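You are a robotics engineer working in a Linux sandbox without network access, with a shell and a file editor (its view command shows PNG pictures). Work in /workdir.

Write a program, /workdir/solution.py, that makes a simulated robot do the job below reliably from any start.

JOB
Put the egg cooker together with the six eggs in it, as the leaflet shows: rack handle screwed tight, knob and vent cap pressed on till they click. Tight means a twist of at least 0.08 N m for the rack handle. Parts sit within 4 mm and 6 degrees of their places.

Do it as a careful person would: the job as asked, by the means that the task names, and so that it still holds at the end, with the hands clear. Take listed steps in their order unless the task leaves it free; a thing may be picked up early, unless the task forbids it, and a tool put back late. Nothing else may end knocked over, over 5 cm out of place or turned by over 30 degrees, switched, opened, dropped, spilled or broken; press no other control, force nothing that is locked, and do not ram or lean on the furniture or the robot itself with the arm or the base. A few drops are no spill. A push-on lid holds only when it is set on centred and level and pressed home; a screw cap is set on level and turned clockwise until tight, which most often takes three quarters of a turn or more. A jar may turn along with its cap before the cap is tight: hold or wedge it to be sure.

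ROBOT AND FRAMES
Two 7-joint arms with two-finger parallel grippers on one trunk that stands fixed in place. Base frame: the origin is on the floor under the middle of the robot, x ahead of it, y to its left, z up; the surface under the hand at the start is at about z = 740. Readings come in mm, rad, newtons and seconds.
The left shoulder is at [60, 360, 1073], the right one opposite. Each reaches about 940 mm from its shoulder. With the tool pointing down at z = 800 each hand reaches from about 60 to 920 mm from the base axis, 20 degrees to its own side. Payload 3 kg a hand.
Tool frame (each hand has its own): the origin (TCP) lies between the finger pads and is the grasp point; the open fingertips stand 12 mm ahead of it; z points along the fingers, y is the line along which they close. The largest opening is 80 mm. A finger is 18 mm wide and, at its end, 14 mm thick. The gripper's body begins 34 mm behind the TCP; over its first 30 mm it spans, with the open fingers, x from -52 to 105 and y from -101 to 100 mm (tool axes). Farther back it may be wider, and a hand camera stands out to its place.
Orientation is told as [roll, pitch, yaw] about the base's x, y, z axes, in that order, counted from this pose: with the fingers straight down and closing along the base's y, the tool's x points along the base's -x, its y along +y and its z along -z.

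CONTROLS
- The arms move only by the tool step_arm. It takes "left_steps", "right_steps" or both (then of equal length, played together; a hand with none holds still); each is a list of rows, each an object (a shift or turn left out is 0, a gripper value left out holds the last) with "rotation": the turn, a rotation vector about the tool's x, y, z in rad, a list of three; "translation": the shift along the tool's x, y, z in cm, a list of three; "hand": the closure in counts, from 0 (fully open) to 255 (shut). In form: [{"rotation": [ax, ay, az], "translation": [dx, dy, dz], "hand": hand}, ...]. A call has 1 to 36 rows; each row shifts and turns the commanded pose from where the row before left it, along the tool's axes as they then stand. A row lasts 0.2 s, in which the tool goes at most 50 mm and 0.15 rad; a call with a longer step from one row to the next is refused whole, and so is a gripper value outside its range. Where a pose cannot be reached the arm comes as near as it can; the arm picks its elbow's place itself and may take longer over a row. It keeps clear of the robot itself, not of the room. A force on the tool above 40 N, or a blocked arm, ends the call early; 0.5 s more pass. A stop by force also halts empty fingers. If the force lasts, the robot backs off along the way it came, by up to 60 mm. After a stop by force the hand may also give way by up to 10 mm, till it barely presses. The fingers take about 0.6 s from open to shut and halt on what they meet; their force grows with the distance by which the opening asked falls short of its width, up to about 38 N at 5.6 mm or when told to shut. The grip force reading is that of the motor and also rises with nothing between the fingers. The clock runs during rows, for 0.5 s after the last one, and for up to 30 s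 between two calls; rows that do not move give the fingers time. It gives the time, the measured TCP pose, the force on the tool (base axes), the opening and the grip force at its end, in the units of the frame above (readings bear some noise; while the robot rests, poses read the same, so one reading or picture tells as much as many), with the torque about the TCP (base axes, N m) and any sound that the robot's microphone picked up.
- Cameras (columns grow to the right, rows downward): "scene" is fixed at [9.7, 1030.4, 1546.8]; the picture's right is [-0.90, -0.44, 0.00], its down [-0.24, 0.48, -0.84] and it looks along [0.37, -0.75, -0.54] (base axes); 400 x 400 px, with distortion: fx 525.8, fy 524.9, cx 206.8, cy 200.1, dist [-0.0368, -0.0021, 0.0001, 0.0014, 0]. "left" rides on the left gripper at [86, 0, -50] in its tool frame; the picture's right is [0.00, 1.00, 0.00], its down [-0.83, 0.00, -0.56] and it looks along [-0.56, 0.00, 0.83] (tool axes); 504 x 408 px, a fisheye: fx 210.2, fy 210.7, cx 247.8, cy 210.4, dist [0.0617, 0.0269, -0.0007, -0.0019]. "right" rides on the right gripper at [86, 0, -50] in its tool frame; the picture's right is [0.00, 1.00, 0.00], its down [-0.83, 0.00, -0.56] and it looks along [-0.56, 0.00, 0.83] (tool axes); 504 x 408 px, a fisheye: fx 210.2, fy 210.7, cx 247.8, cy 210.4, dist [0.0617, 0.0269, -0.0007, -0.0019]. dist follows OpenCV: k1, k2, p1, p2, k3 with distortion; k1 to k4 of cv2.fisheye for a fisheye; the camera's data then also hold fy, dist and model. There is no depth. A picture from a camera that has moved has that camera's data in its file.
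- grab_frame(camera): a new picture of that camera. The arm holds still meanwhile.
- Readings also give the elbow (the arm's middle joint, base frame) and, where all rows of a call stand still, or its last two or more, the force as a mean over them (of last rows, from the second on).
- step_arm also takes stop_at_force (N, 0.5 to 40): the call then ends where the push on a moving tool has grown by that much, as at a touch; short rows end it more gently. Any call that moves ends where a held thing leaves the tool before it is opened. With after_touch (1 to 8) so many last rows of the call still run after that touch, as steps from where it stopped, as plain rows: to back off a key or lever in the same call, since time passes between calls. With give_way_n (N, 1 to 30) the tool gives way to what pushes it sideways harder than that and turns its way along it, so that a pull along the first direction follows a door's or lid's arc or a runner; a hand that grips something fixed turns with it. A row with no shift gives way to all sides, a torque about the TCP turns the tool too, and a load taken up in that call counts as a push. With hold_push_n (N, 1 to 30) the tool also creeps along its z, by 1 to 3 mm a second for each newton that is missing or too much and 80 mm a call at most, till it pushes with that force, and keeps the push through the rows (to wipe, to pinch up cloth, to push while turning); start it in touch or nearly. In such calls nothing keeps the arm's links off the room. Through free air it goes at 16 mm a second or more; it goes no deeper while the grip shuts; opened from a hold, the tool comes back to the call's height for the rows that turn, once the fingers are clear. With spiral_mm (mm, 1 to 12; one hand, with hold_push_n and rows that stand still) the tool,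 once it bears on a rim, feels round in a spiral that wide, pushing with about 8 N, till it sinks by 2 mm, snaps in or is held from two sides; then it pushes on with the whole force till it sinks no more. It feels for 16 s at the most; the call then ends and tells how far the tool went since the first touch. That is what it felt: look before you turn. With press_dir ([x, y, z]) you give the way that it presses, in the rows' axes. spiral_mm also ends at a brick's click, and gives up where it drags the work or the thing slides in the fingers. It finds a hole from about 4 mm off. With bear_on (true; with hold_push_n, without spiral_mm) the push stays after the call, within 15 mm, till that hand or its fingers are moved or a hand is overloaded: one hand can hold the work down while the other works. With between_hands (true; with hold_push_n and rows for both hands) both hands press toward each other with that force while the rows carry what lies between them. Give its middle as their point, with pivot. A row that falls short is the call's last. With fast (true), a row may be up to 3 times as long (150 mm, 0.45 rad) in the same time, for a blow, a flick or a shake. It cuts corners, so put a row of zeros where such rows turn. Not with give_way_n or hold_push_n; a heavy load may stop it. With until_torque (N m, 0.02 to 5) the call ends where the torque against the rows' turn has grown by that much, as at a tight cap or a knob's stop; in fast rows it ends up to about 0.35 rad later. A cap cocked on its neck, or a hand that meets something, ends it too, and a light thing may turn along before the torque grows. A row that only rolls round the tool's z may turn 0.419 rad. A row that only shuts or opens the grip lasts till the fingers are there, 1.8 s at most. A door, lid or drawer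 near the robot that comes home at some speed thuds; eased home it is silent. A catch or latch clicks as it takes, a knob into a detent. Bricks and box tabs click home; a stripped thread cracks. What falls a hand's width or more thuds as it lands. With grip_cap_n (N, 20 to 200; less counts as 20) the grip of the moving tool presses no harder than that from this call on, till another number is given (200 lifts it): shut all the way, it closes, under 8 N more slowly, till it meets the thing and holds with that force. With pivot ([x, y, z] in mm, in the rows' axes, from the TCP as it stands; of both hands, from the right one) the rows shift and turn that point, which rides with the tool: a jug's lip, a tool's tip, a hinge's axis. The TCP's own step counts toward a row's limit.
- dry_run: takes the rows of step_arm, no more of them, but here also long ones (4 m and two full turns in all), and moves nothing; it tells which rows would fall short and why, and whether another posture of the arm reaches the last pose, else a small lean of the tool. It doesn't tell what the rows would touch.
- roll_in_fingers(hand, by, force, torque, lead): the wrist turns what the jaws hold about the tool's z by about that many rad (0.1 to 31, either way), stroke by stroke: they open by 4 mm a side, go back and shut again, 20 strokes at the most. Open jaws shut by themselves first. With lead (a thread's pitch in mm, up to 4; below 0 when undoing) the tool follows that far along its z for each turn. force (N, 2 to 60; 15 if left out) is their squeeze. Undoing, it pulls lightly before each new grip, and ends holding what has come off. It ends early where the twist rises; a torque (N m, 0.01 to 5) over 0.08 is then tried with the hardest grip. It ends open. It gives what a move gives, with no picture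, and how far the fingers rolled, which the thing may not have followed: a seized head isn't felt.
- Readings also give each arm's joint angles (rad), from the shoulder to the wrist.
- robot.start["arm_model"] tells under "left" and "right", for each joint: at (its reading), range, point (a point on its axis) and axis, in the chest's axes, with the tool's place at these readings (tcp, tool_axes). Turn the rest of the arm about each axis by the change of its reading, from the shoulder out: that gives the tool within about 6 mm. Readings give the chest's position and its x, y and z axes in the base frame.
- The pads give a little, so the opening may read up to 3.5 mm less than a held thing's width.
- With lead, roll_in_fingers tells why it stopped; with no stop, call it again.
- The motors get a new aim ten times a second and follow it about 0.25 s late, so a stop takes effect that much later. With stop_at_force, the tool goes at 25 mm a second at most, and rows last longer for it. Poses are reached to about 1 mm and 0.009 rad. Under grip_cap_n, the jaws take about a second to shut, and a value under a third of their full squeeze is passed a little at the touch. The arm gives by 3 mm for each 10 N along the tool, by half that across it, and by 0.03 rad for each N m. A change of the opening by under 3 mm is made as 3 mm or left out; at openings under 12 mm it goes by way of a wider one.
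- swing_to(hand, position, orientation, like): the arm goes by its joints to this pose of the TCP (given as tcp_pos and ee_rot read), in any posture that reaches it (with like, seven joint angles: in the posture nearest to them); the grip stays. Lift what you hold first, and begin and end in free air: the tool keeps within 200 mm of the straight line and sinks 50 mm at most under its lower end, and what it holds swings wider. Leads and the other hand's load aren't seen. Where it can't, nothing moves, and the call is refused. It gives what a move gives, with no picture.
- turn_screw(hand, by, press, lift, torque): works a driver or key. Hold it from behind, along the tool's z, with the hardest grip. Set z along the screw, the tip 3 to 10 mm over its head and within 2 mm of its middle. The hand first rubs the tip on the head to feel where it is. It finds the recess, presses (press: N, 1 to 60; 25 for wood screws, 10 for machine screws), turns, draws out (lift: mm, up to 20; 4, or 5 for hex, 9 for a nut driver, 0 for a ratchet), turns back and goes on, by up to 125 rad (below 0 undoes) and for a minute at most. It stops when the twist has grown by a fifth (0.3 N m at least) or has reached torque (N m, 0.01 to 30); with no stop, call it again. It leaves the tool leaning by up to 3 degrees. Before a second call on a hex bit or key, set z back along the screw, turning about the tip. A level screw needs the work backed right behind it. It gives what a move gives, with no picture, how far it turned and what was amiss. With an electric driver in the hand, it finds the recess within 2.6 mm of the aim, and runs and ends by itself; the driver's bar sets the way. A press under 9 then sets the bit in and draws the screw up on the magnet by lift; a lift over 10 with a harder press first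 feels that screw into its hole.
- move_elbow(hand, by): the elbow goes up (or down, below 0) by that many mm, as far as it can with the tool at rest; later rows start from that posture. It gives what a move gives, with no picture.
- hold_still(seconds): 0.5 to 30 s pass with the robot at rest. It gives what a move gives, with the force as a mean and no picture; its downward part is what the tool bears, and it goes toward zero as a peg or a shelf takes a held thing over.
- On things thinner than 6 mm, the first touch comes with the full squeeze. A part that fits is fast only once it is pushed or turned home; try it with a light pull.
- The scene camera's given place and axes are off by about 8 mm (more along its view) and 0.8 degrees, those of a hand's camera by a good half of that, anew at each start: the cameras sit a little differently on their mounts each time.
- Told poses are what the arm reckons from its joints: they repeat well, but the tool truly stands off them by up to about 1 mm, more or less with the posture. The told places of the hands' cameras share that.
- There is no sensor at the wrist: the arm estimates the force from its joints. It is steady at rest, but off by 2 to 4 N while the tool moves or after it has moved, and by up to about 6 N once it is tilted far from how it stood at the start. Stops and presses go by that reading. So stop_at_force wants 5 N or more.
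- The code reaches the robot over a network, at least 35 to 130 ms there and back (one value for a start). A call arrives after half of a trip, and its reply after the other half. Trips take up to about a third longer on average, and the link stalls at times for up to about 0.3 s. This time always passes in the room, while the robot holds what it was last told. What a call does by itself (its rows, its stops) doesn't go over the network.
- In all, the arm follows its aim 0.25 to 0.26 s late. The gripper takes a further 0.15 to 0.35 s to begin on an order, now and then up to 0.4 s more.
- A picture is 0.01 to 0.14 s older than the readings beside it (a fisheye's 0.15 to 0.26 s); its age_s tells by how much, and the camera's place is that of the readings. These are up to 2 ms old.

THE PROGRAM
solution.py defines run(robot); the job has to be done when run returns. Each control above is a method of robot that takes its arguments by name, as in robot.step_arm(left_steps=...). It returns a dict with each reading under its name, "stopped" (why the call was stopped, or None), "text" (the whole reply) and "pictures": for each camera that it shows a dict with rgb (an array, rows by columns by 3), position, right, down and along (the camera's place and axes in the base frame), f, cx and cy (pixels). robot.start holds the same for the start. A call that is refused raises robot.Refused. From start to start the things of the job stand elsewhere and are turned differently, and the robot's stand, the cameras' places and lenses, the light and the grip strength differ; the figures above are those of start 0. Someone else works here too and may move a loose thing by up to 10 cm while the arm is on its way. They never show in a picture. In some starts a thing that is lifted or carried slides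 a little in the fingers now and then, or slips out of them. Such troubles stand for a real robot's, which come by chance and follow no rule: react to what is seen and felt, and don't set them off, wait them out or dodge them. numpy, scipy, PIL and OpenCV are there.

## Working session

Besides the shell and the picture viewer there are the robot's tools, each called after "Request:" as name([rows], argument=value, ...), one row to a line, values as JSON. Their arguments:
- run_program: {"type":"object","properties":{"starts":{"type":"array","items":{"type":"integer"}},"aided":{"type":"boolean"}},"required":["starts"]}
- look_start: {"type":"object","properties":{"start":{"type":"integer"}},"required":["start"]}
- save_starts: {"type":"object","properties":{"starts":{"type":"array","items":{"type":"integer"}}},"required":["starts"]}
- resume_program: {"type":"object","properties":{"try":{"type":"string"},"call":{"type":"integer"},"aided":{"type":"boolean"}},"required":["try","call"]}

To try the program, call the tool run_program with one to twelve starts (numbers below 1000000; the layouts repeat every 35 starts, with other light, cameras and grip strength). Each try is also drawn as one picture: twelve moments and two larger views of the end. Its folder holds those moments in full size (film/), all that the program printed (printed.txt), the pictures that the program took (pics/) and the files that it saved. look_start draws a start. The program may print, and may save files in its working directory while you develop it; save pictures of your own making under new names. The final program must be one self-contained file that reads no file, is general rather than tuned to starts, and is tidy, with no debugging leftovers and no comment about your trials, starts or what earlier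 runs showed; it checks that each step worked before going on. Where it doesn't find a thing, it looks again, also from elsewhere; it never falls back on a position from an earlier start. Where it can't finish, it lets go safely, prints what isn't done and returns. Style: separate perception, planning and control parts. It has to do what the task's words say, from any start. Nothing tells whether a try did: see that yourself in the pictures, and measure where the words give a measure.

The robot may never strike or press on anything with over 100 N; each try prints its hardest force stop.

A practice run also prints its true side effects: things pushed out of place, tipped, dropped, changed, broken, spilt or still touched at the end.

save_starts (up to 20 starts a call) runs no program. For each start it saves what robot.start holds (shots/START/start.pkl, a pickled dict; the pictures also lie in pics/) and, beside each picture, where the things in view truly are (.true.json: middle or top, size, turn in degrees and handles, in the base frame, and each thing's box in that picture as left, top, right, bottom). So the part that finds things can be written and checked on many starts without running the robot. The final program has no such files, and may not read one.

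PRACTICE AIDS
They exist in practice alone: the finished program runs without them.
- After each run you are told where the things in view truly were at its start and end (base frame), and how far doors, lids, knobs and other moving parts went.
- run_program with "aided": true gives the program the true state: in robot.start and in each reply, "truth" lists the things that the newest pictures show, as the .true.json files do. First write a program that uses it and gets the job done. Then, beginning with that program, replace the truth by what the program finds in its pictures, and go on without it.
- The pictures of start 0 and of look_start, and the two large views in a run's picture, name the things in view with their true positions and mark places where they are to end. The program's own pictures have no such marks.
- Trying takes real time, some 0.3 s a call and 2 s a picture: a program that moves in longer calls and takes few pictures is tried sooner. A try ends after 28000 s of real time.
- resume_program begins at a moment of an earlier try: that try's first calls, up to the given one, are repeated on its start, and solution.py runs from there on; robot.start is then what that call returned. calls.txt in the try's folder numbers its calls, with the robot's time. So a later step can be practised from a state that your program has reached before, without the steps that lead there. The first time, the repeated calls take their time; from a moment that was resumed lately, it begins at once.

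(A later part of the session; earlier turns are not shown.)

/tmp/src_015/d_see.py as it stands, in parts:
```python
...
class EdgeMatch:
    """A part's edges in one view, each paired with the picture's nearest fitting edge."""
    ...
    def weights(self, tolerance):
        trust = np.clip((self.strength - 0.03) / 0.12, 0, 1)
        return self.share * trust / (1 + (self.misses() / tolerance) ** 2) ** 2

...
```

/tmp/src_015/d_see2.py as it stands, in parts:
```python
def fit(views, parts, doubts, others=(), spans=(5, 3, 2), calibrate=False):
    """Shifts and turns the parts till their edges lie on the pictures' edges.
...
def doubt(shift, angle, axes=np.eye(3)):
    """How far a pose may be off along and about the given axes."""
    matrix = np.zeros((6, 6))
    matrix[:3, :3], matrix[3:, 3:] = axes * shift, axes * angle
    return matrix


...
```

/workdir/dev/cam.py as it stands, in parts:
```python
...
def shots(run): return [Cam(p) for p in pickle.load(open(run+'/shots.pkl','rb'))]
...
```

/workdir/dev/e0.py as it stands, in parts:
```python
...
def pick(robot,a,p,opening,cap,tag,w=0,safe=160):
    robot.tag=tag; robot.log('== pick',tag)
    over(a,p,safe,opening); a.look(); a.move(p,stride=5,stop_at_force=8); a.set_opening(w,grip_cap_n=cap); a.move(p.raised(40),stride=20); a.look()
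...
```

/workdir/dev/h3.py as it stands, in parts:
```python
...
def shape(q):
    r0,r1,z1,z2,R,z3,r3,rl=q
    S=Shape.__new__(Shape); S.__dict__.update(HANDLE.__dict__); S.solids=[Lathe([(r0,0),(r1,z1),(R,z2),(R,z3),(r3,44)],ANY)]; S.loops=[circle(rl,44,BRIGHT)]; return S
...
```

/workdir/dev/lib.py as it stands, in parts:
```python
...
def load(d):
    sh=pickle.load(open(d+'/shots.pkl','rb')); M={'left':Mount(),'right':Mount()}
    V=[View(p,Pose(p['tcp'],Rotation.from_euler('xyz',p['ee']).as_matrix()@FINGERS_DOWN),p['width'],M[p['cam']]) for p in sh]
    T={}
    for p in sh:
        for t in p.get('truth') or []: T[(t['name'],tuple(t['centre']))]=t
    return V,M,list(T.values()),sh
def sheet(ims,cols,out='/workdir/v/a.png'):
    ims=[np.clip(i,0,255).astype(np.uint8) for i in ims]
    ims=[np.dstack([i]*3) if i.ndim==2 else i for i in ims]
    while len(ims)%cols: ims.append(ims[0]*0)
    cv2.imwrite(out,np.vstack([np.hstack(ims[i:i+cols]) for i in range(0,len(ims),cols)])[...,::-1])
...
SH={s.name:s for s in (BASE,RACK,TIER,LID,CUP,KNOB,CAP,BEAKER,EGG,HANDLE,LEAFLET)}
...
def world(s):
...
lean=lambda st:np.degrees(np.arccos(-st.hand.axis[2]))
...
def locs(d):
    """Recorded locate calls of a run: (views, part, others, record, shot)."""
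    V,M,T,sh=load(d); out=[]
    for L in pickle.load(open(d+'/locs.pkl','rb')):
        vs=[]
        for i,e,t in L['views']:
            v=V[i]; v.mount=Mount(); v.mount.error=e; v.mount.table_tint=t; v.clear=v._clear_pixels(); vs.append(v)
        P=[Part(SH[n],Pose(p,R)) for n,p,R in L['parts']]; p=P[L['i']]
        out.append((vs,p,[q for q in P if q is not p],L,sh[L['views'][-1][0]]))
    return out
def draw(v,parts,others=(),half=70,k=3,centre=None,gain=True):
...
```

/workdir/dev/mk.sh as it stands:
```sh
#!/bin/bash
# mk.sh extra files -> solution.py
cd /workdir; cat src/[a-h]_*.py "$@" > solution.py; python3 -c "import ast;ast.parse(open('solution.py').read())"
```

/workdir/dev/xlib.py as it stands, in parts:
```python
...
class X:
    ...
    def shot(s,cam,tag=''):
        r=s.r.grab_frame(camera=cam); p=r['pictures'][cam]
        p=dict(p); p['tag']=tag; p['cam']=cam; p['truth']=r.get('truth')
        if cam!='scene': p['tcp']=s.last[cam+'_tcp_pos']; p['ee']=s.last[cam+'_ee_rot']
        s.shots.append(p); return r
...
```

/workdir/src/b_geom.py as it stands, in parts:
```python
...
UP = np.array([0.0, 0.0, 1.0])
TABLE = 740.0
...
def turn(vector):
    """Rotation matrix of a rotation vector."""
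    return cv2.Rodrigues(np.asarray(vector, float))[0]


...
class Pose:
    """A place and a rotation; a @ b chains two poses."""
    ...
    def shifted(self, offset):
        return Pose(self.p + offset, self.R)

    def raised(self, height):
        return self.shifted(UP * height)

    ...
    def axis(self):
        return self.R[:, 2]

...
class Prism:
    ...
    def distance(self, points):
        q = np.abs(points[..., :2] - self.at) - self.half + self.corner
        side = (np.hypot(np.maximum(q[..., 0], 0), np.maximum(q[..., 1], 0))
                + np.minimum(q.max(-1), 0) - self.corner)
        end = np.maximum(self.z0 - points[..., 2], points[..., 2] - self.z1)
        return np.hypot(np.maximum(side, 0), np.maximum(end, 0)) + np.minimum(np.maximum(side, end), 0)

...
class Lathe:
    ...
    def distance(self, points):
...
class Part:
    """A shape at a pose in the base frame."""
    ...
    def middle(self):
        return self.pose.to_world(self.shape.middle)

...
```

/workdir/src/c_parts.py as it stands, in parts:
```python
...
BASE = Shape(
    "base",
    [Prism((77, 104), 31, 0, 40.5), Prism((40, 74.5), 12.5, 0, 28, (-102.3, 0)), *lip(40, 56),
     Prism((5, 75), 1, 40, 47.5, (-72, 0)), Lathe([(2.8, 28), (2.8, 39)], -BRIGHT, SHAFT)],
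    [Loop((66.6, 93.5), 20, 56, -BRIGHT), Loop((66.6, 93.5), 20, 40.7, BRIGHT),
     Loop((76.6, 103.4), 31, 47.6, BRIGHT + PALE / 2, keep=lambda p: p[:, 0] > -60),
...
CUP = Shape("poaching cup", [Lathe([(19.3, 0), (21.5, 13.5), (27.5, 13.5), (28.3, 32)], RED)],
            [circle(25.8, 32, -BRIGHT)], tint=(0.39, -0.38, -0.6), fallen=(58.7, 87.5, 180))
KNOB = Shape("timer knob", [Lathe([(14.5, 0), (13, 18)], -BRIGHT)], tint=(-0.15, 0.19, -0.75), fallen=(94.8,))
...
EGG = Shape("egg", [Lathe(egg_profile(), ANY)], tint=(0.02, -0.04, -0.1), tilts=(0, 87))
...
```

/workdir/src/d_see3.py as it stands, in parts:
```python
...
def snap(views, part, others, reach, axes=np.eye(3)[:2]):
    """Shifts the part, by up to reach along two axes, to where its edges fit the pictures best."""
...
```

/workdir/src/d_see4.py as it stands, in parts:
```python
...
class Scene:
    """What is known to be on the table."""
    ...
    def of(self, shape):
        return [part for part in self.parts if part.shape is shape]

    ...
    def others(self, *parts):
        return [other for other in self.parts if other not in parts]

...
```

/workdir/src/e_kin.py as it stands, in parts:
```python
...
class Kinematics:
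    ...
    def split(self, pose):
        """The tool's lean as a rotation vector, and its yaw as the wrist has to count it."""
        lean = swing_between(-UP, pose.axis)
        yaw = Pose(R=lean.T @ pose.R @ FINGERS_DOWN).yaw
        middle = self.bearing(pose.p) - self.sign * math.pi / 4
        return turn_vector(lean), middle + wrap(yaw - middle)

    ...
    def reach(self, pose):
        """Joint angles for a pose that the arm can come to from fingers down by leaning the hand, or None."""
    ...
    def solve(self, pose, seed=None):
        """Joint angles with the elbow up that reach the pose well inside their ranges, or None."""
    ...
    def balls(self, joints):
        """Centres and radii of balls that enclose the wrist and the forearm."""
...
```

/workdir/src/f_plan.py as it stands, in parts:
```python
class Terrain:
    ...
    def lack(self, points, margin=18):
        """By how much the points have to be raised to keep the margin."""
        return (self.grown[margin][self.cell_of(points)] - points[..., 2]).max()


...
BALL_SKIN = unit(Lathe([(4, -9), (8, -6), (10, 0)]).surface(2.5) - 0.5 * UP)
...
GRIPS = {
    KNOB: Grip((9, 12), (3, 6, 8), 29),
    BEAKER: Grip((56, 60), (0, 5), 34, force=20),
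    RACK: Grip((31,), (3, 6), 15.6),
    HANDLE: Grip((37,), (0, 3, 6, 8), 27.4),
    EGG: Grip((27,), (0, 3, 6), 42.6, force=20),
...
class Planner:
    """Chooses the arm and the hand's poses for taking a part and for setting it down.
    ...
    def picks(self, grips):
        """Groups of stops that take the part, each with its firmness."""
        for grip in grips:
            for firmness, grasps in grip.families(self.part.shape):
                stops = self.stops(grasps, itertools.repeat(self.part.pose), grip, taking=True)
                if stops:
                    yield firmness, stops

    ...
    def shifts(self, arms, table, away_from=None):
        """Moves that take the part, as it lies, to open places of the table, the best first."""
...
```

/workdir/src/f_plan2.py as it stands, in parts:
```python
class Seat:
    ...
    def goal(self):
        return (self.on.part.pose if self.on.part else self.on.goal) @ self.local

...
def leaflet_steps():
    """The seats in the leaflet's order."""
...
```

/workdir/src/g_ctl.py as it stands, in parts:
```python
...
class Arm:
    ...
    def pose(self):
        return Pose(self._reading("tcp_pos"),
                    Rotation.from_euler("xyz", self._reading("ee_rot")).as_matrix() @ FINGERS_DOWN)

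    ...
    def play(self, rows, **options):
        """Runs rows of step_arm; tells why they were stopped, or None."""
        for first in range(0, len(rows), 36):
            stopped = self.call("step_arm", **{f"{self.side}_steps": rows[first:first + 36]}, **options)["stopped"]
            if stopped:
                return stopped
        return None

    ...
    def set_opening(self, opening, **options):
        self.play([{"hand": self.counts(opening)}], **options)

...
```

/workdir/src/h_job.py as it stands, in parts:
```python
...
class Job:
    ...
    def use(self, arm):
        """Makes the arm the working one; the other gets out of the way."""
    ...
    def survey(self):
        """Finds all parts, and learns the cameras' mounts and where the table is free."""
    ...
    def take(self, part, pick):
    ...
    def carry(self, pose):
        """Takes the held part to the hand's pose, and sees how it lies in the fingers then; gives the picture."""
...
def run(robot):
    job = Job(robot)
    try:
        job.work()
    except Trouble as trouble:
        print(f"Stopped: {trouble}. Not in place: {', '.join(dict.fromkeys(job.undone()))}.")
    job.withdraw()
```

```bash
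cd /workdir && grep -n "> plan\|TROUBLE\|find timer\|locate timer" runs/016_start22/log.txt | cut -c1-170 | head -14; echo; grep -n "TROUBLE the egg slipped" -A600 runs/016_start23/log.txt | grep "> \(plan\|TROU\|find\|SEAT\|LEAN\|  held\|  lean\|  repl\|  touch\|  locate egg\)" | cut -c1-170 | awk '!/locate egg/ || ++n<0 || p; {p=/plan/}' | head -70
```

```text
26:> find timer knob 0.72 [876.5  67.7 749. ] 0.0
39:> plan water beaker seat right 23.2 [(18.0, array([844., -39., 796.]), 20, 32), (18.0, array([530., -94., 810.]), 20, 10)]
60:> plan poaching cup SHIFT right 25.8 [(18.0, array([767., -60., 769.]), 0, -3), (18.0, array([490.,  75., 769.]), 0, 117)]
79:> plan rack seat right 27.3 [(18.0, array([525., 217., 774.]), 0, 61), (18.0, array([644., -54., 815.]), 0, 60)]
106:> plan upper tier SHIFT left 26.8 [(18.0, array([738., 213., 846.]), 0, -1), (18.0, array([580., 225., 846.]), 0, 89)]
127:> plan timer knob seat left 18.3 [(9.0, array([874.,  69., 759.]), 30, -20), (9.0, array([529., -13., 790.]), 30, -20)]
131:>   locate timer knob 0.14 [-7.3  8.4 -0.1] [ 0.  0. -0.]
132:> TROUBLE the timer knob isn't where it was
143:> find timer knob 0.86 [872.5 -15.6 749. ] 0.0
144:> plan rack handle seat left 14.7 [(4.5, array([ 579., -189.,  763.]), 15, -137), (9.0, array([639., -58., 858.]), 90, -130)]
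183:> plan egg seat right 20.1 [(6.0, array([ 524., -336.,  777.]), 10, 29), (4.5, array([681., -52., 819.]), 10, 30)]
213:> plan egg seat right 20.5 [(4.5, array([ 508., -396.,  777.]), 20, -8), (6.0, array([608., -54., 818.]), 20, -9)]
241:> plan egg seat right 25.9 [(9.0, array([ 606., -291.,  777.]), 0, 31), (12.0, array([ 680., -114.,  819.]), 0, 80)]
272:> plan egg seat right 24.0 [(9.0, array([ 593., -351.,  777.]), 0, 35), (6.0, array([ 610., -114.,  819.]), 0, 111)]

302:> TROUBLE the egg slipped out of the fingers
312-> find egg 0.51 [ 536.7 -202.7  762.3] 1.52
313-> plan lid SHIFT right 28.3 [(18.0, array([ 634., -223.,  803.]), 0, 1), (18.0, array([ 715., -375.,  803.]), 0, 1)]
323->   held lid [0.44 0.36 0.26] [-0.1  0.2  0.2] [-0.  -0.2 -0. ]
326->   touch -1.0
332-> plan egg seat left 8.7 [(1.5, array([ 538., -199.,  766.]), 48, 84), (4.5, array([501., 108., 817.]), 40, -53)]
336->   locate egg 0.58 [-9.3  4.5 -0. ] [ 0.  -0.   8.4]
337-> TROUBLE the egg has shifted
348-> find egg 0.53 [ 533.1 -192.7  767.1] 1.52
349-> plan egg seat left 12.4 [(4.5, array([ 534., -189.,  771.]), 48, 83), (4.5, array([500., 107., 817.]), 40, -53)]
354->   locate egg 0.48 [ 0.1 -0.6  0.1] [-0.  -0.   8.3]
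359-> TROUBLE the hand met something on its way to the egg
372-> find egg 0.53 [ 532.9 -202.6  765.3] 1.52
406-> find egg 0.51 [ 528.3 -208.6  770.1] 1.52
407-> plan egg seat right 17.2 [(9.0, array([ 528., -210.,  776.]), 20, 44), (4.5, array([500., 111., 814.]), 70, 136)]
412->   locate egg 0.44 [ 2.5 -0.1 -0.5] [-0.   0.  -6.1]
419->   held egg [0.21 0.33 0.44] [-5.4 -1.3 -2.9] [-1.4  2.4 -1.6]
421->   replanned None
422-> TROUBLE the egg can't be set down as it lies in the fingers
426->   held egg [0.37 0.66 0.43] [ 6.1  0.7 -4.7] [-0.  -0.1 -0. ]
427->   replanned None
428-> TROUBLE the egg can't be set down as it lies in the fingers
447-> find egg 0.17 [587.  179.3 758.9] 1.52
452-> find egg 0.13 [592.3 178.7 756.7] 1.52
486-> find egg 0.47 [ 522.6 -211.9  775.4] 1.33
487-> plan egg seat left 18.5 [(18.0, array([ 525., -209.,  779.]), 46, 53), (6.0, array([501., 110., 817.]), 30, -43)]
491->   locate egg 0.82 [4.7 1.5 0.4] [ 0.  -0.  -1.4]
499->   held egg [0.75 0.67 0.57] [2.6 1.1 0. ] [-0.2  0.   0.1]
503->   touch 1.8
509-> SEATED egg True [ 1.4  -2.   -0.17] 3.1 q3 0.597
513->   lean 0.68 -3.4
515->   lean 0.5 2.4
516-> LEAN 4.0
517-> plan upper tier seat left 28.7 [(18.0, array([621., 311., 846.]), 0, 0), (18.0, array([535.,  45., 894.]), 0, -3)]
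528->   locate egg 0.88 [ 0.5 -1.  -0.6] [ 0.2 -1.2  0. ]
543->   held upper tier [0.62 0.54 0.44] [-0.6  0.4  0.4] [ 0.1 -0.2 -0.1]
547->   touch 1.3
553-> SEATED upper tier True [ 0.  -0.5  1.3] 0.2 q3 0.36
554-> plan poaching cup seat left 23.1 [(18.0, array([766., 163., 777.]), 0, -16), (4.5, array([566.,  -6., 900.]), 0, -13)]
564->   held poaching cup [0.67 0.58 0.48] [-0.4  0.5 -0.7] [0.1 0.3 0. ]
568->   touch -0.1
574-> SEATED poaching cup True [ 0.8 -1.1 -0.6] 0.9 q3 0.353
575-> plan poaching cup seat left 23.0 [(18.0, array([677., 156., 777.]), 0, -119), (4.5, array([572.,  94., 900.]), 0, -113)]
585->   held poaching cup [0.62 0.54 0.44] [-0.1  1.5 -0.3] [0.5 0.  0. ]
589->   touch -0.2
595-> SEATED poaching cup True [ 0.3 -0.4 -0.3] 0.5 q3 0.658
596-> plan poaching cup seat right 22.2 [(12.0, array([682., -69., 777.]), 0, 19), (4.5, array([503.,  -2., 900.]), 0, 17)]
607->   held poaching cup [0.65 0.57 0.47] [-0.5  0.5 -0.4] [0.2 0.3 0. ]
611->   touch 0.3
617-> SEATED poaching cup True [-0.3 -0.3  0.7] 0.8 q3 0.649
618-> plan poaching cup seat right 19.3 [(18.0, array([778., -23., 777.]), 10, 30), (3.0, array([504.,  95., 899.]), 10, 17)]
628->   held poaching cup [0.61 0.52 0.43] [-0.8  0.4 -0.2] [-0.2  0.2  0. ]
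632->   touch -0.6
638-> SEATED poaching cup True [-0.6 -0.1 -0.3] 1.6 q3 0.546
639-> plan lid seat right 28.4 [(18.0, array([ 714., -375.,  802.]), 0, 1), (18.0, array([535.,  45., 939.]), 0, -3)]
660->   held lid [0.48 0.4  0.3 ] [-0.1  0.2 -0.2] [ 0.2 -0.   0.2]
665->   touch 6.1
669->   held lid [0.51 0.43 0.33] [ 0.  -0.5 -0. ] [0.  0.5 0.1]
674->   touch 6.4
682-> SEATED lid True [-1.7 -0.2 -1.3] 0.2 q3 0.504
683-> plan vent cap seat right 25.2 [(18.0, array([358., 249., 755.]), 0, 60), (6.0, array([538.,  44., 960.]), 0, 57)]
693->   held vent cap [0.86 0.79 0.65] [-1.3  0.3  0.8] [-0.   0.2 -0. ]
697->   touch 1.6
705-> SEATED vent cap True [-0.3   1.8   0.25] 1.0 q3 0.714
```

View /workdir/runs/016_start22/film.png

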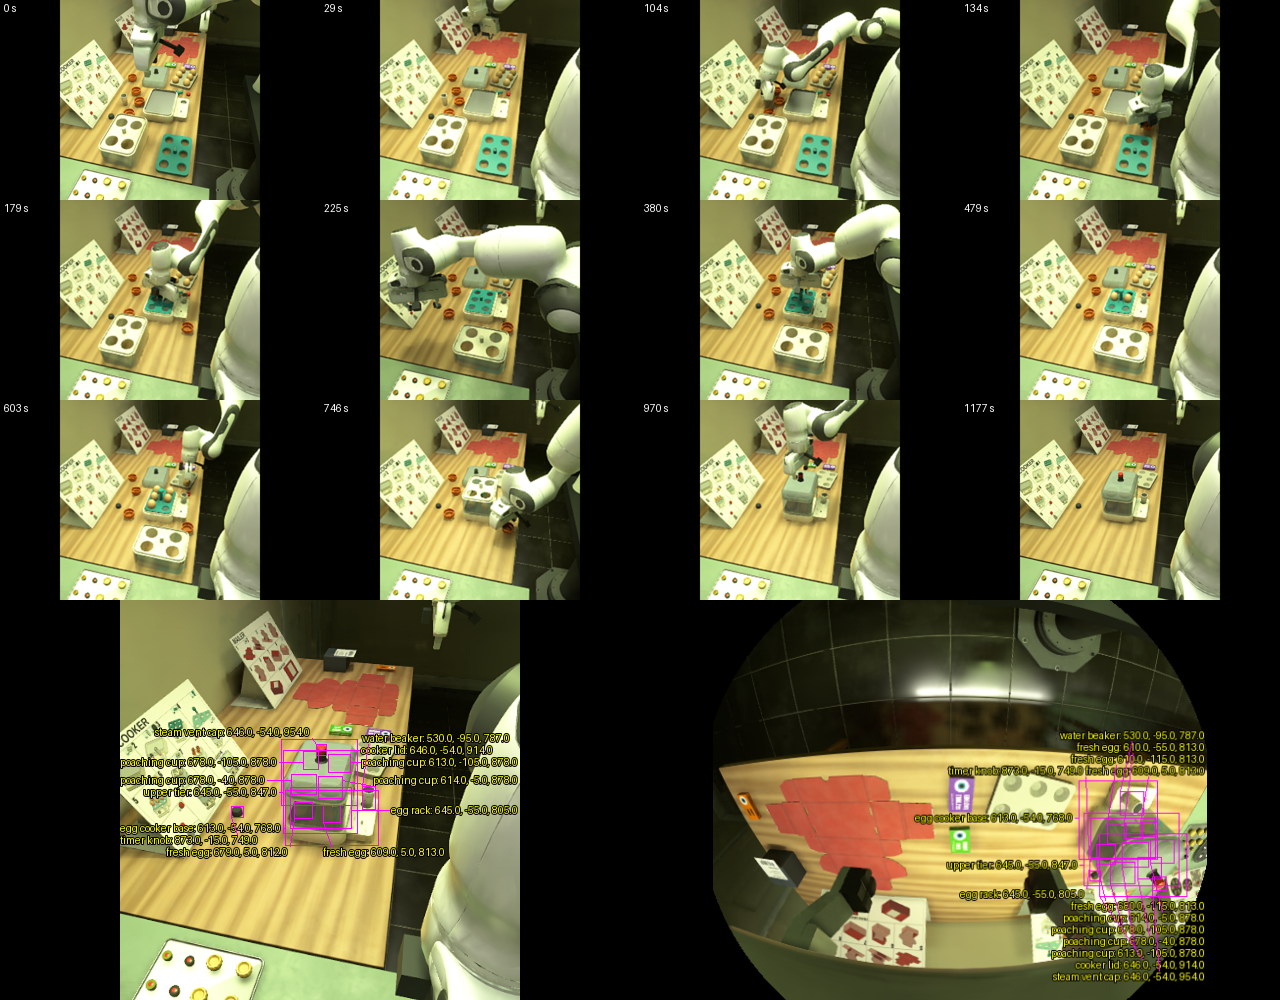

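```bash
cd /workdir && cat >> dev/lib.py <<'E'
def state(run,shot):
    """The scene as the program believed it at the first locate at or after a shot."""
    d='/workdir/runs/'+run.replace('_','_start'); s=int(run.split('_')[1])
    L=next(L for L in pickle.load(open(d+'/locs.pkl','rb')) if L['views'][-1][0]>=shot)
    P,bare,cl,arms,steps=world(s); sc=Scene(); sc.parts=[Part(SH[n],Pose(p,R)) for n,p,R in L['parts']]; sc.table=bare; sc.clutter=cl
    seats=leaflet_steps(); seats[0].part=sc.of(BASE)[0]
    for x in seats[1:]:
        for p in sc.of(x.shape):
            if x.on.part and np.linalg.norm(p.pose.p-x.goal.p)<7 and not p.on: x.part=p; p.on=x.on.part; break
    return sc,seats,arms
def br(m): return 'NONE' if m is None else '%s %s c%.1f/%.1f l%.0f/%.0f'%(m.part.shape.name,m.arm.side[0],m.pick.clearance,m.place.clearance,lean(m.pick),lean(m.place))
E
grep -n "shot" runs/016_start22/log.txt | awk -F: '$1>143' | head -1
cat > dev/q7.py <<'E'
exec(open('/workdir/dev/lib.py').read())
sc,seats,arms=state('016_22',33); p=sc.of(KNOB)[0]; print(p.middle,[(q.shape.name,q.middle.round(),round(float(q.distance(p.middle[None])[0]))) for q in sc.others(p) if np.linalg.norm(q.middle-p.middle)<220])
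pl=Planner(p,sc.others(p),sc.clutter); st=[x for f,s in pl.picks([GRIPS[KNOB]]) for x in s]
import collections; C=collections.Counter()
for a in arms:
  k=a.kinematics
  for x in st:
    j=k.reach(x.hand); r='no reach' if j is None else 'no raise' if k.solve(x.hand.raised(70),j) is None else 'balls' if pl.terrain.lack(k.balls(j)[0][:,None]+k.balls(j)[1][:,None,None]*BALL_SKIN,6)>0 else 'ok'
    C[a.side,round(lean(x)),r]+=1
print(sorted(C.items()))
print(sorted({(round(lean(x)),round(np.degrees(np.arctan2(x.hand.axis[1],x.hand.axis[0]))),float(x.clearance)) for x in st if lean(x)>25 and x.hand.axis[0]>0}))
E
OMP_NUM_THREADS=1 python3 dev/q7.py
```

```text
146:#98 shot 29 left 
[872.48 -15.61 749.  ] [('poaching cup', array([ 815., -146.,  756.]), 110), ('poaching cup', array([790.,  42., 756.]), 68), ('leaflet', array([1004.,  -48.,  873.]), 55)]
[(('left', 0, 'no reach'), 45), (('left', 10, 'no reach'), 83), (('left', 20, 'no reach'), 68), (('left', 30, 'no reach'), 27), (('left', 40, 'no reach'), 3), (('left', 50, 'no reach'), 3), (('right', 0, 'no reach'), 45), (('right', 10, 'no reach'), 83), (('right', 20, 'no reach'), 68), (('right', 30, 'no reach'), 27), (('right', 40, 'no reach'), 3), (('right', 50, 'balls'), 1), (('right', 50, 'no reach'), 2)]
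[(30, -60, 1.5), (30, -10, 1.5), (30, 0, 9.0), (30, 10, 9.0), (30, 10, 12.0), (30, 20, 9.0), (30, 20, 12.0), (30, 30, 9.0), (30, 30, 12.0), (30, 40, 9.0), (30, 40, 12.0), (30, 50, 9.0), (30, 60, 1.5), (40, 0, 6.0), (40, 50, 1.5), (40, 60, 3.0), (50, 0, 1.5), (50, 50, 1.5), (50, 60, 1.5)]
```

```bash
cd /workdir && sed -n '303,312p;333,336p;350,359p;408,446p;504,516p' runs/016_start23/log.txt | grep "shot\|TROU\|locate egg" | cut -c1-80 | tr '\n' ';' | cut -c1-1800; python3 - <<'E'
import pickle,numpy as np
S=pickle.load(open('/workdir/runs/016_start23/shots.pkl','rb')); last=None
for i,s in enumerate(S):
    for t in s.get('truth') or []:
        if 'fresh' in t['name'] and t['centre'][1]<-150 and i>50 or 'fresh' in t['name'] and abs(t['centre'][0]-500)<8 and abs(t['centre'][1]-108)<8:
            k=(t['centre'],t['tilt'],t['yaw'])
            if k!=last: print(i,k)
            last=k
E
```

```text
#193 shot 47 right ;#195 shot 48 right ;#212 shot 52 left ;>   locate egg 0.58 [-9.3  4.5 -0. ] [ 0.  -0.   8.4];#222 shot 55 left ;>   locate egg 0.48 [ 0.1 -0.6  0.1] [-0.  -0.   8.3];> TROUBLE the hand met something on its way to the egg;#260 shot 68 right ;>   locate egg 0.44 [ 2.5 -0.1 -0.5] [-0.   0.  -6.1];#266 shot 69 right ;> TROUBLE the egg can't be set down as it lies in the fingers;#269 shot 70 right ;> TROUBLE the egg can't be set down as it lies in the fingers;#276 shot 71 right ;#281 shot 72 left ;#283 shot 73 left ;#326 shot 88 left ;>   locate egg 0.83 [ 0.8 -1.1 -2. ] [ 3.  -1.2 -0.1];#328 shot 89 left ;
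51 ([531.0, -198.0, 779.0], 87, -22.0)
56 ([530.0, -207.0, 778.0], 83, -55.0)
70 ([526.0, -211.0, 798.0], 83, -62.0)
71 ([526.0, -211.0, 778.0], 83, -63.0)
87 ([499.0, 115.0, 843.0], 7, 152.0)
88 ([504.0, 106.0, 813.0], 13, 151.0)
```

```bash
cd /workdir && cat > dev/q8.py <<'E'
exec(open('/workdir/dev/lib.py').read())
d='/workdir/runs/016_start23'; V,M,T,sh=load(d); LL=locs(d); ims=[]
for i,c in ((47,0),(48,0),(52,0),(55,0),(68,0),(87,1),(88,1),(89,1)):
    v=V[i]; c=np.array([(531,-198,779.),(504,106,813)][c]) if i!=87 else np.array([499,115,843.])
    rec=[l for l in LL if l[3]['views'][-1][0]==i and l[1].shape is EGG]
    P=[rec[0][1]] if rec and i>48 else []
    im=draw(v,P,[],half=45 if i<50 else 90,k=3 if i<50 else 1,centre=c); im=cv2.resize(im,(270,270)); cv2.putText(im,str(i),(3,14),0,.5,(255,255,0),1); ims.append(im)
sheet(ims,4)
E
OMP_NUM_THREADS=1 python3 dev/q8.py
```

```text
(no output)
```

View /workdir/v/a.png

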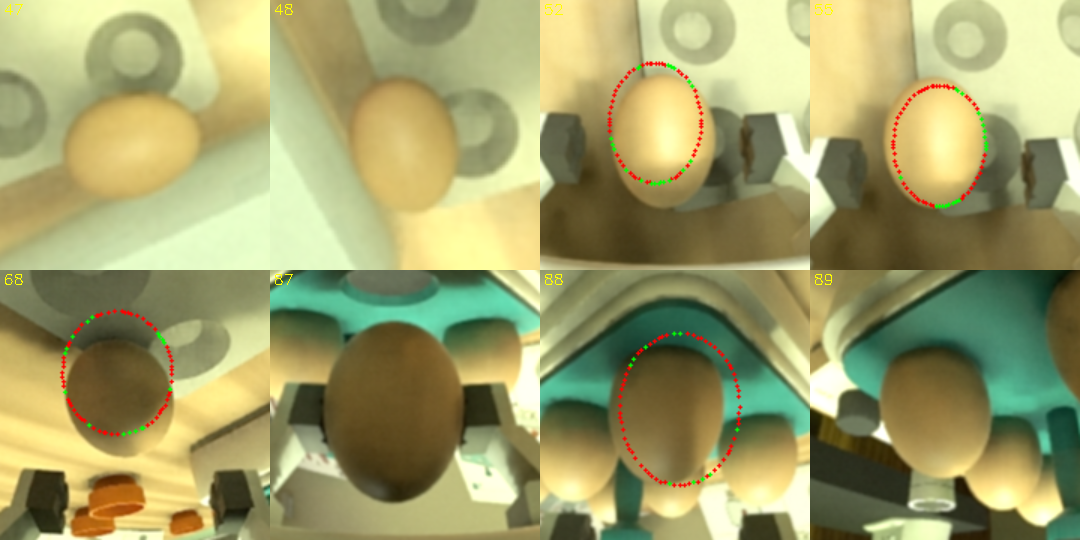

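```bash
cd /workdir && python3 - <<'E'
import pickle,glob,collections
C=collections.Counter()
for f in glob.glob('/workdir/runs/01[3-6]_*/shots.pkl'):
    for s in pickle.load(open(f,'rb')):
        for t in s.get('truth') or []:
            if t['tilt']>60: C[t['name'],t['tilt']//5*5]+=1
print(sorted(C.items()))
E
cat > dev/q9.py <<'E'
exec(open('/workdir/dev/lib.py').read())
def sharp(vs,q,o):
    m=EdgeMatch(vs[0],q,o,2); return m.weights(0.7).sum()/m.share.sum()
R=[]
for d in sorted(glob.glob('/workdir/runs/016_*')+glob.glob('/workdir/runs/013_start19'))[int(sys.argv[1])::2]:
    for vs,p,o,L,sh in (locs if '016' in d else relocs)(d):
        if p.shape is not EGG or len(vs)>1 or len(L['a'])>1 or p.middle[2]>790: continue
        t=min((t for t in sh['truth'] if 'fresh' in t['name']),key=lambda t:np.linalg.norm(np.array(t['centre'])-p.middle),default=None)
        if t is None: continue
        r=[]
        for flip in (0,1):
            q=Part(EGG,p.pose.shifted(t['centre']-p.middle)); 
            if flip: q.pose=q.pose@Pose(UP*56,turn([np.pi,0,0]))
            snap(vs,q,o,4)
            for _ in range(3): fit(vs,[q],[doubt(3,0.1)],o,(4,3,2))
            r.append(sharp(vs,q,o)); 
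            if t['tilt']>30: print(d[14:],L['views'][0][0],t['tilt'],t['yaw'],flip,round(r[-1],2),(q.middle-t['centre']).round(1),q.pose.axis.round(2))
        if t['tilt']<30: R.append(r[0]-r[1])
print(np.sort(R).round(2))
E
export OMP_NUM_THREADS=1; (python3 dev/q9.py 0 > /tmp/t0.txt 2>&1 & python3 dev/q9.py 1 > /tmp/t1.txt 2>&1; wait; cat /tmp/t0.txt /tmp/t1.txt)
```

```text
[(('egg rack', 125), 98), (('fresh egg', 80), 33), (('fresh egg', 85), 51), (('fresh egg', 160), 1), (('poaching cup', 180), 26), (('rack handle', 75), 516), (('rack handle', 80), 4), (('rack handle', 85), 3), (('rack handle', 125), 98)]
013_start19 41 87 5.0 0 0.81 [0.7 0.3 0.5] [ 0.08 -1.    0.05]
013_start19 41 87 5.0 1 0.45 [0.2 0.6 1.2] [-0.06  0.99 -0.13]
013_start19 44 83 0.0 0 0.88 [ 0.5  1.  -0.6] [-0.03 -1.    0.08]
013_start19 44 83 0.0 1 0.82 [ 0.5  2.4 -0.7] [ 0.03  1.   -0.04]
[-0.06 -0.05 -0.05 -0.04 -0.04 -0.03 -0.02 -0.02 -0.02 -0.    0.    0.    0.01  0.02  0.02  0.02  0.03  0.03  0.05  0.05  0.06  0.06  0.06  0.07  0.07  0.08  0.09  0.1
  0.11  0.14  0.17  0.2   0.23]
016_start23 52 87 -22.0 0 0.82 [ 1.1 -0.2  0.9] [0.2  0.98 0.09]
016_start23 52 87 -22.0 1 0.58 [ 0.6  0.3 -0.6] [-0.26 -0.97 -0.02]
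016_start23 55 87 -22.0 0 0.87 [1.  0.3 1.4] [0.2  0.98 0.07]
016_start23 55 87 -22.0 1 0.54 [ 0.6  0.7 -0.1] [-0.25 -0.97 -0.04]
016_start23 68 83 -55.0 0 0.8 [-1.  -1.2  0.1] [-0.53 -0.85 -0.04]
016_start23 68 83 -55.0 1 0.87 [-0.1  0.1 -0.1] [0.52 0.85 0.11]
016_start23 86 83 -63.0 0 0.62 [ 0.5 -0.   0.2] [0.62 0.73 0.28]
016_start23 86 83 -63.0 1 0.39 [ 0.6  0.5 -1.1] [-0.68 -0.71 -0.2 ]
[-0.05 -0.05 -0.04 -0.04 -0.02 -0.02 -0.01 -0.01 -0.    0.01  0.01  0.03  0.04  0.04  0.06  0.06  0.07  0.07  0.09  0.11]
```

```bash
cd /workdir && cat > dev/x_drop.py <<'E'

def run(robot):
    job = Job(robot); job.survey(); sc = job.scene
    hs = [48, 56, 64, 72, 80, 90]
    for h in hs:
        arms = {a: 0 for a in job.arms}
        move = next((m for e in sc.of(EGG) for m in Planner(e, sc.others(e), sc.clutter).shifts(arms, sc.table)), None)
        if move is None: break
        try:
            job.use(move.arm); job.take(move.part, move.pick)
            job.carry(move.place.hand.raised(h))
            fall = move.part.floor - TABLE
            job.arm.set_opening(70); r = job.arm.play([{}] * 5); 
            print('fall %.0f' % fall, [l.split('[(')[-1].strip() for l in open('log.txt').readlines()[-2:] if 'heard' in l])
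            job.load = None; sc.parts.remove(move.part)
            sc.parts.append(Part(CUP, move.place.part_pose))
        except Trouble as t:
            print('trouble', t); job.load = None
E
dev/mk.sh dev/x_drop.py dev/dbg.py
```

```text
(no output)
```

Request:
run_program(starts=[4,12], aided=true)

```text
start 4: the program ran to its end; ended at 180 s after 85 calls; force stops 0; side effects: ec egg0 broken; ec egg1 broken; ec egg2 broken; ec egg3 broken; ec egg4 broken; ec egg5 broken; picture: runs/017_start4/film.png
truly, at the start (base frame, mm): egg cooker base middle [481.0, -42.0, 768.0], turned -87.0 degrees; egg rack middle [449.0, 189.0, 765.0], turned -82.0 degrees; fresh egg middle [403.0, -291.0, 772.0], turned -95.0 degrees; fresh egg middle [475.0, -298.0, 772.0], turned -95.0 degrees; fresh egg middle [397.0, -353.0, 772.0], turned -95.0 degrees; fresh egg middle [469.0, -360.0, 772.0], turned -95.0 degrees; fresh egg middle [391.0, -415.0, 772.0], turned -95.0 degrees; fresh egg middle [463.0, -422.0, 772.0], turned -95.0 degrees; upper tier middle [700.0, 205.0, 799.0], turned 81.0 degrees; poaching cup middle [649.0, 24.0, 756.0], turned -103.0 degrees; poaching cup middle [659.0, -56.0, 756.0], turned -87.0 degrees; poaching cup middle [663.0, -135.0, 756.0], turned -91.0 degrees; poaching cup middle [746.0, -144.0, 756.0], turned -32.0 degrees; cooker lid middle [668.0, -345.0, 778.0], turned -83.0 degrees; water beaker middle [763.0, 57.0, 773.0], turned 2.0 degrees; rack handle middle [441.0, -207.0, 752.0], turned -19.0 degrees
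truly, at the end (base frame, mm): egg cooker base middle [481.0, -42.0, 768.0], turned -87.0 degrees; egg rack middle [449.0, 189.0, 765.0], turned -82.0 degrees; fresh egg middle [5596.0, -18351.0, -60000.0], turned -35.0 degrees; fresh egg middle [383.0, -164.0, 768.0], turned -155.0 degrees; fresh egg middle [5596.0, -20351.0, -60000.0], turned -95.0 degrees; fresh egg middle [533.0, -360.0, 768.0], turned -125.0 degrees; fresh egg middle [609.0, -194.0, 768.0], turned -95.0 degrees; fresh egg middle [5595.0, -23351.0, -60000.0], turned -36.0 degrees; upper tier middle [700.0, 205.0, 799.0], turned 81.0 degrees; poaching cup middle [649.0, 24.0, 756.0], turned -103.0 degrees; poaching cup middle [659.0, -56.0, 756.0], turned -87.0 degrees; poaching cup middle [663.0, -135.0, 756.0], turned -91.0 degrees; poaching cup middle [746.0, -144.0, 756.0], turned -32.0 degrees; cooker lid middle [668.0, -345.0, 778.0], turned -83.0 degrees; water beaker middle [763.0, 57.0, 773.0], turned 2.0 degrees; rack handle middle [441.0, -207.0, 752.0], turned -19.0 degrees
fall 48 ["'heard', 'crash')]"]
fall 56 ["'heard', 'crash')]"]
fall 64 ["'heard', 'crash')]"]
fall 74 ["'heard', 'crash')]"]
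fall 81 ["'heard', 'crash')]"]
fall 90 ["'heard', 'crash')]"]

start 12: the program ran to its end; ended at 187 s after 85 calls; force stops 0; side effects: ec egg0 broken; ec egg1 broken; ec egg2 broken; ec egg3 broken; ec egg4 broken; ec egg5 broken; picture: runs/017_start12/film.png
truly, at the start (base frame, mm): egg cooker base middle [498.0, 40.0, 768.0], turned -90.0 degrees; egg rack middle [482.0, 299.0, 765.0], turned -93.0 degrees; fresh egg middle [413.0, -166.0, 772.0], turned -84.0 degrees; fresh egg middle [666.0, -71.0, 768.0], turned 26.0 degrees; fresh egg middle [420.0, -228.0, 772.0], turned -84.0 degrees; fresh egg middle [491.0, -221.0, 772.0], turned -84.0 degrees; fresh egg middle [426.0, -290.0, 772.0], turned -84.0 degrees; fresh egg middle [497.0, -282.0, 772.0], turned -84.0 degrees; upper tier middle [657.0, 280.0, 799.0], turned -92.0 degrees; poaching cup middle [667.0, 130.0, 756.0], turned -90.0 degrees; poaching cup middle [768.0, -102.0, 756.0], turned 180.0 degrees; poaching cup middle [673.0, 14.0, 756.0], turned 165.0 degrees; poaching cup middle [786.0, -5.0, 756.0], turned 27.0 degrees; cooker lid middle [672.0, -244.0, 778.0], turned -9.0 degrees; water beaker middle [589.0, -99.0, 773.0], turned -177.0 degrees; rack handle middle [407.0, -95.0, 762.0], turned -90.0 degrees
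truly, at the end (base frame, mm): egg cooker base middle [498.0, 40.0, 768.0], turned -90.0 degrees; fresh egg middle [5596.0, -18251.0, -60000.0], turned -145.0 degrees; fresh egg middle [669.0, -90.0, 768.0], turned 26.0 degrees; fresh egg middle [5596.0, -20251.0, -60000.0], turned -25.0 degrees; fresh egg middle [549.0, -151.0, 768.0], turned -84.0 degrees; fresh egg middle [384.0, -344.0, 768.0], turned -114.0 degrees; upper tier middle [657.0, 280.0, 799.0], turned -92.0 degrees; poaching cup middle [667.0, 130.0, 756.0], turned -90.0 degrees; poaching cup middle [768.0, -102.0, 756.0], turned 180.0 degrees; poaching cup middle [673.0, 14.0, 756.0], turned 165.0 degrees; poaching cup middle [786.0, -5.0, 756.0], turned 27.0 degrees; cooker lid middle [672.0, -244.0, 778.0], turned -9.0 degrees; water beaker middle [589.0, -99.0, 773.0], turned -177.0 degrees; timer knob middle [789.0, 130.0, 749.0], turned -126.0 degrees; pulp tray middle [455.0, -224.0, 749.0], turned -84.0 degrees; cooker leaflet middle [946.0, -3.0, 873.0], turned -92.0 degrees
fall 49 ["'heard', 'crash')]"]
fall 58 ["'heard', 'crash')]"]
fall 67 ["'heard', 'crash')]"]
fall 73 ["'heard', 'crash')]"]
fall 82 ["'heard', 'crash')]"]
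fall 90 ["'heard', 'crash')]"]
```

```bash
cd /workdir; wc -l src/*.py; ls dev runs | head -150; cat dev/mk.sh; cat dev/x_drop.py
```

```text
    18 src/a_head.py
   305 src/b_geom.py
    79 src/c_parts.py
   159 src/d_see.py
    50 src/d_see2.py
   234 src/d_see3.py
   157 src/d_see4.py
   104 src/e_kin.py
   280 src/f_plan.py
   153 src/f_plan2.py
   137 src/g_ctl.py
   472 src/h_job.py
  2148 total
dev:
cal.pkl
cal_old.pkl
cam.py
clut0.pkl
clut1.pkl
clut10.pkl
clut11.pkl
clut12.pkl
clut13.pkl
clut14.pkl
clut15.pkl
clut16.pkl
clut17.pkl
clut18.pkl
clut19.pkl
clut2.pkl
clut20.pkl
clut21.pkl
clut22.pkl
clut23.pkl
clut3.pkl
clut4.pkl
clut5.pkl
clut6.pkl
clut7.pkl
clut8.pkl
clut9.pkl
dbg.py
dims.pkl
dims.py
e0.py
e1.py
e2.py
e3.py
e4.py
ed.py
eggs.py
elb.py
f1.py
f2.py
f3.py
f4.py
f5.py
f6.py
f7.py
f8.py
h1.py
h2.py
h3.py
hm.py
k1.py
k2.py
lib.py
m1.py
m2.py
m3.py
m4.py
mk.sh
mont.py
mv.py
odd.py
q1.py
q2.py
q3.py
q4.py
q5.py
q6.py
q7.py
q8.py
q9.py
seat.py
see.py
sh.py
shapes_dev.py
slide.py
t.py
t10.py
t11.py
t12.py
t13.py
t2.py
t3.py
t4.py
t5.py
t6.py
t7.py
t8.py
t9.py
tab.py
x_desc.py
x_drop.py
xlib.py

runs:
003_start0
004_start0
005_start0
006_start0
007_start0
008_start0
009_start1
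009_start19
009_start2
009_start3
010_start0
010_start10
010_start11
010_start12
010_start13
010_start14
010_start4
010_start5
010_start6
010_start7
010_start8
010_start9
011_start12
011_start2
011_start5
012_start1
012_start10
012_start11
012_start12
012_start2
012_start5
013_start0
013_start1
013_start11
013_start19
013_start6
014_start15
014_start16
014_start17
014_start18
014_start20
014_start21
014_start22
014_start23
014_start3
014_start4
014_start7
014_start8
015_start0
015_start1
015_start2
016_start16
016_start18
016_start21
016_start22
#!/bin/bash
# mk.sh extra files -> solution.py
cd /workdir; cat src/[a-h]_*.py "$@" > solution.py; python3 -c "import ast;ast.parse(open('solution.py').read())"

def run(robot):
    job = Job(robot); job.survey(); sc = job.scene
    hs = [48, 56, 64, 72, 80, 90]
    for h in hs:
        arms = {a: 0 for a in job.arms}
        move = next((m for e in sc.of(EGG) for m in Planner(e, sc.others(e), sc.clutter).shifts(arms, sc.table)), None)
        if move is None: break
        try:
            job.use(move.arm); job.take(move.part, move.pick)
            job.carry(move.place.hand.raised(h))
            fall = move.part.floor - TABLE
            job.arm.set_opening(70); r = job.arm.play([{}] * 5); 
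            print('fall %.0f' % fall, [l.split('[(')[-1].strip() for l in open('log.txt').readlines()[-2:] if 'heard' in l])
            job.load = None; sc.parts.remove(move.part)
            sc.parts.append(Part(CUP, move.place.part_pose))
        except Trouble as t:
            print('trouble', t); job.load = None
```

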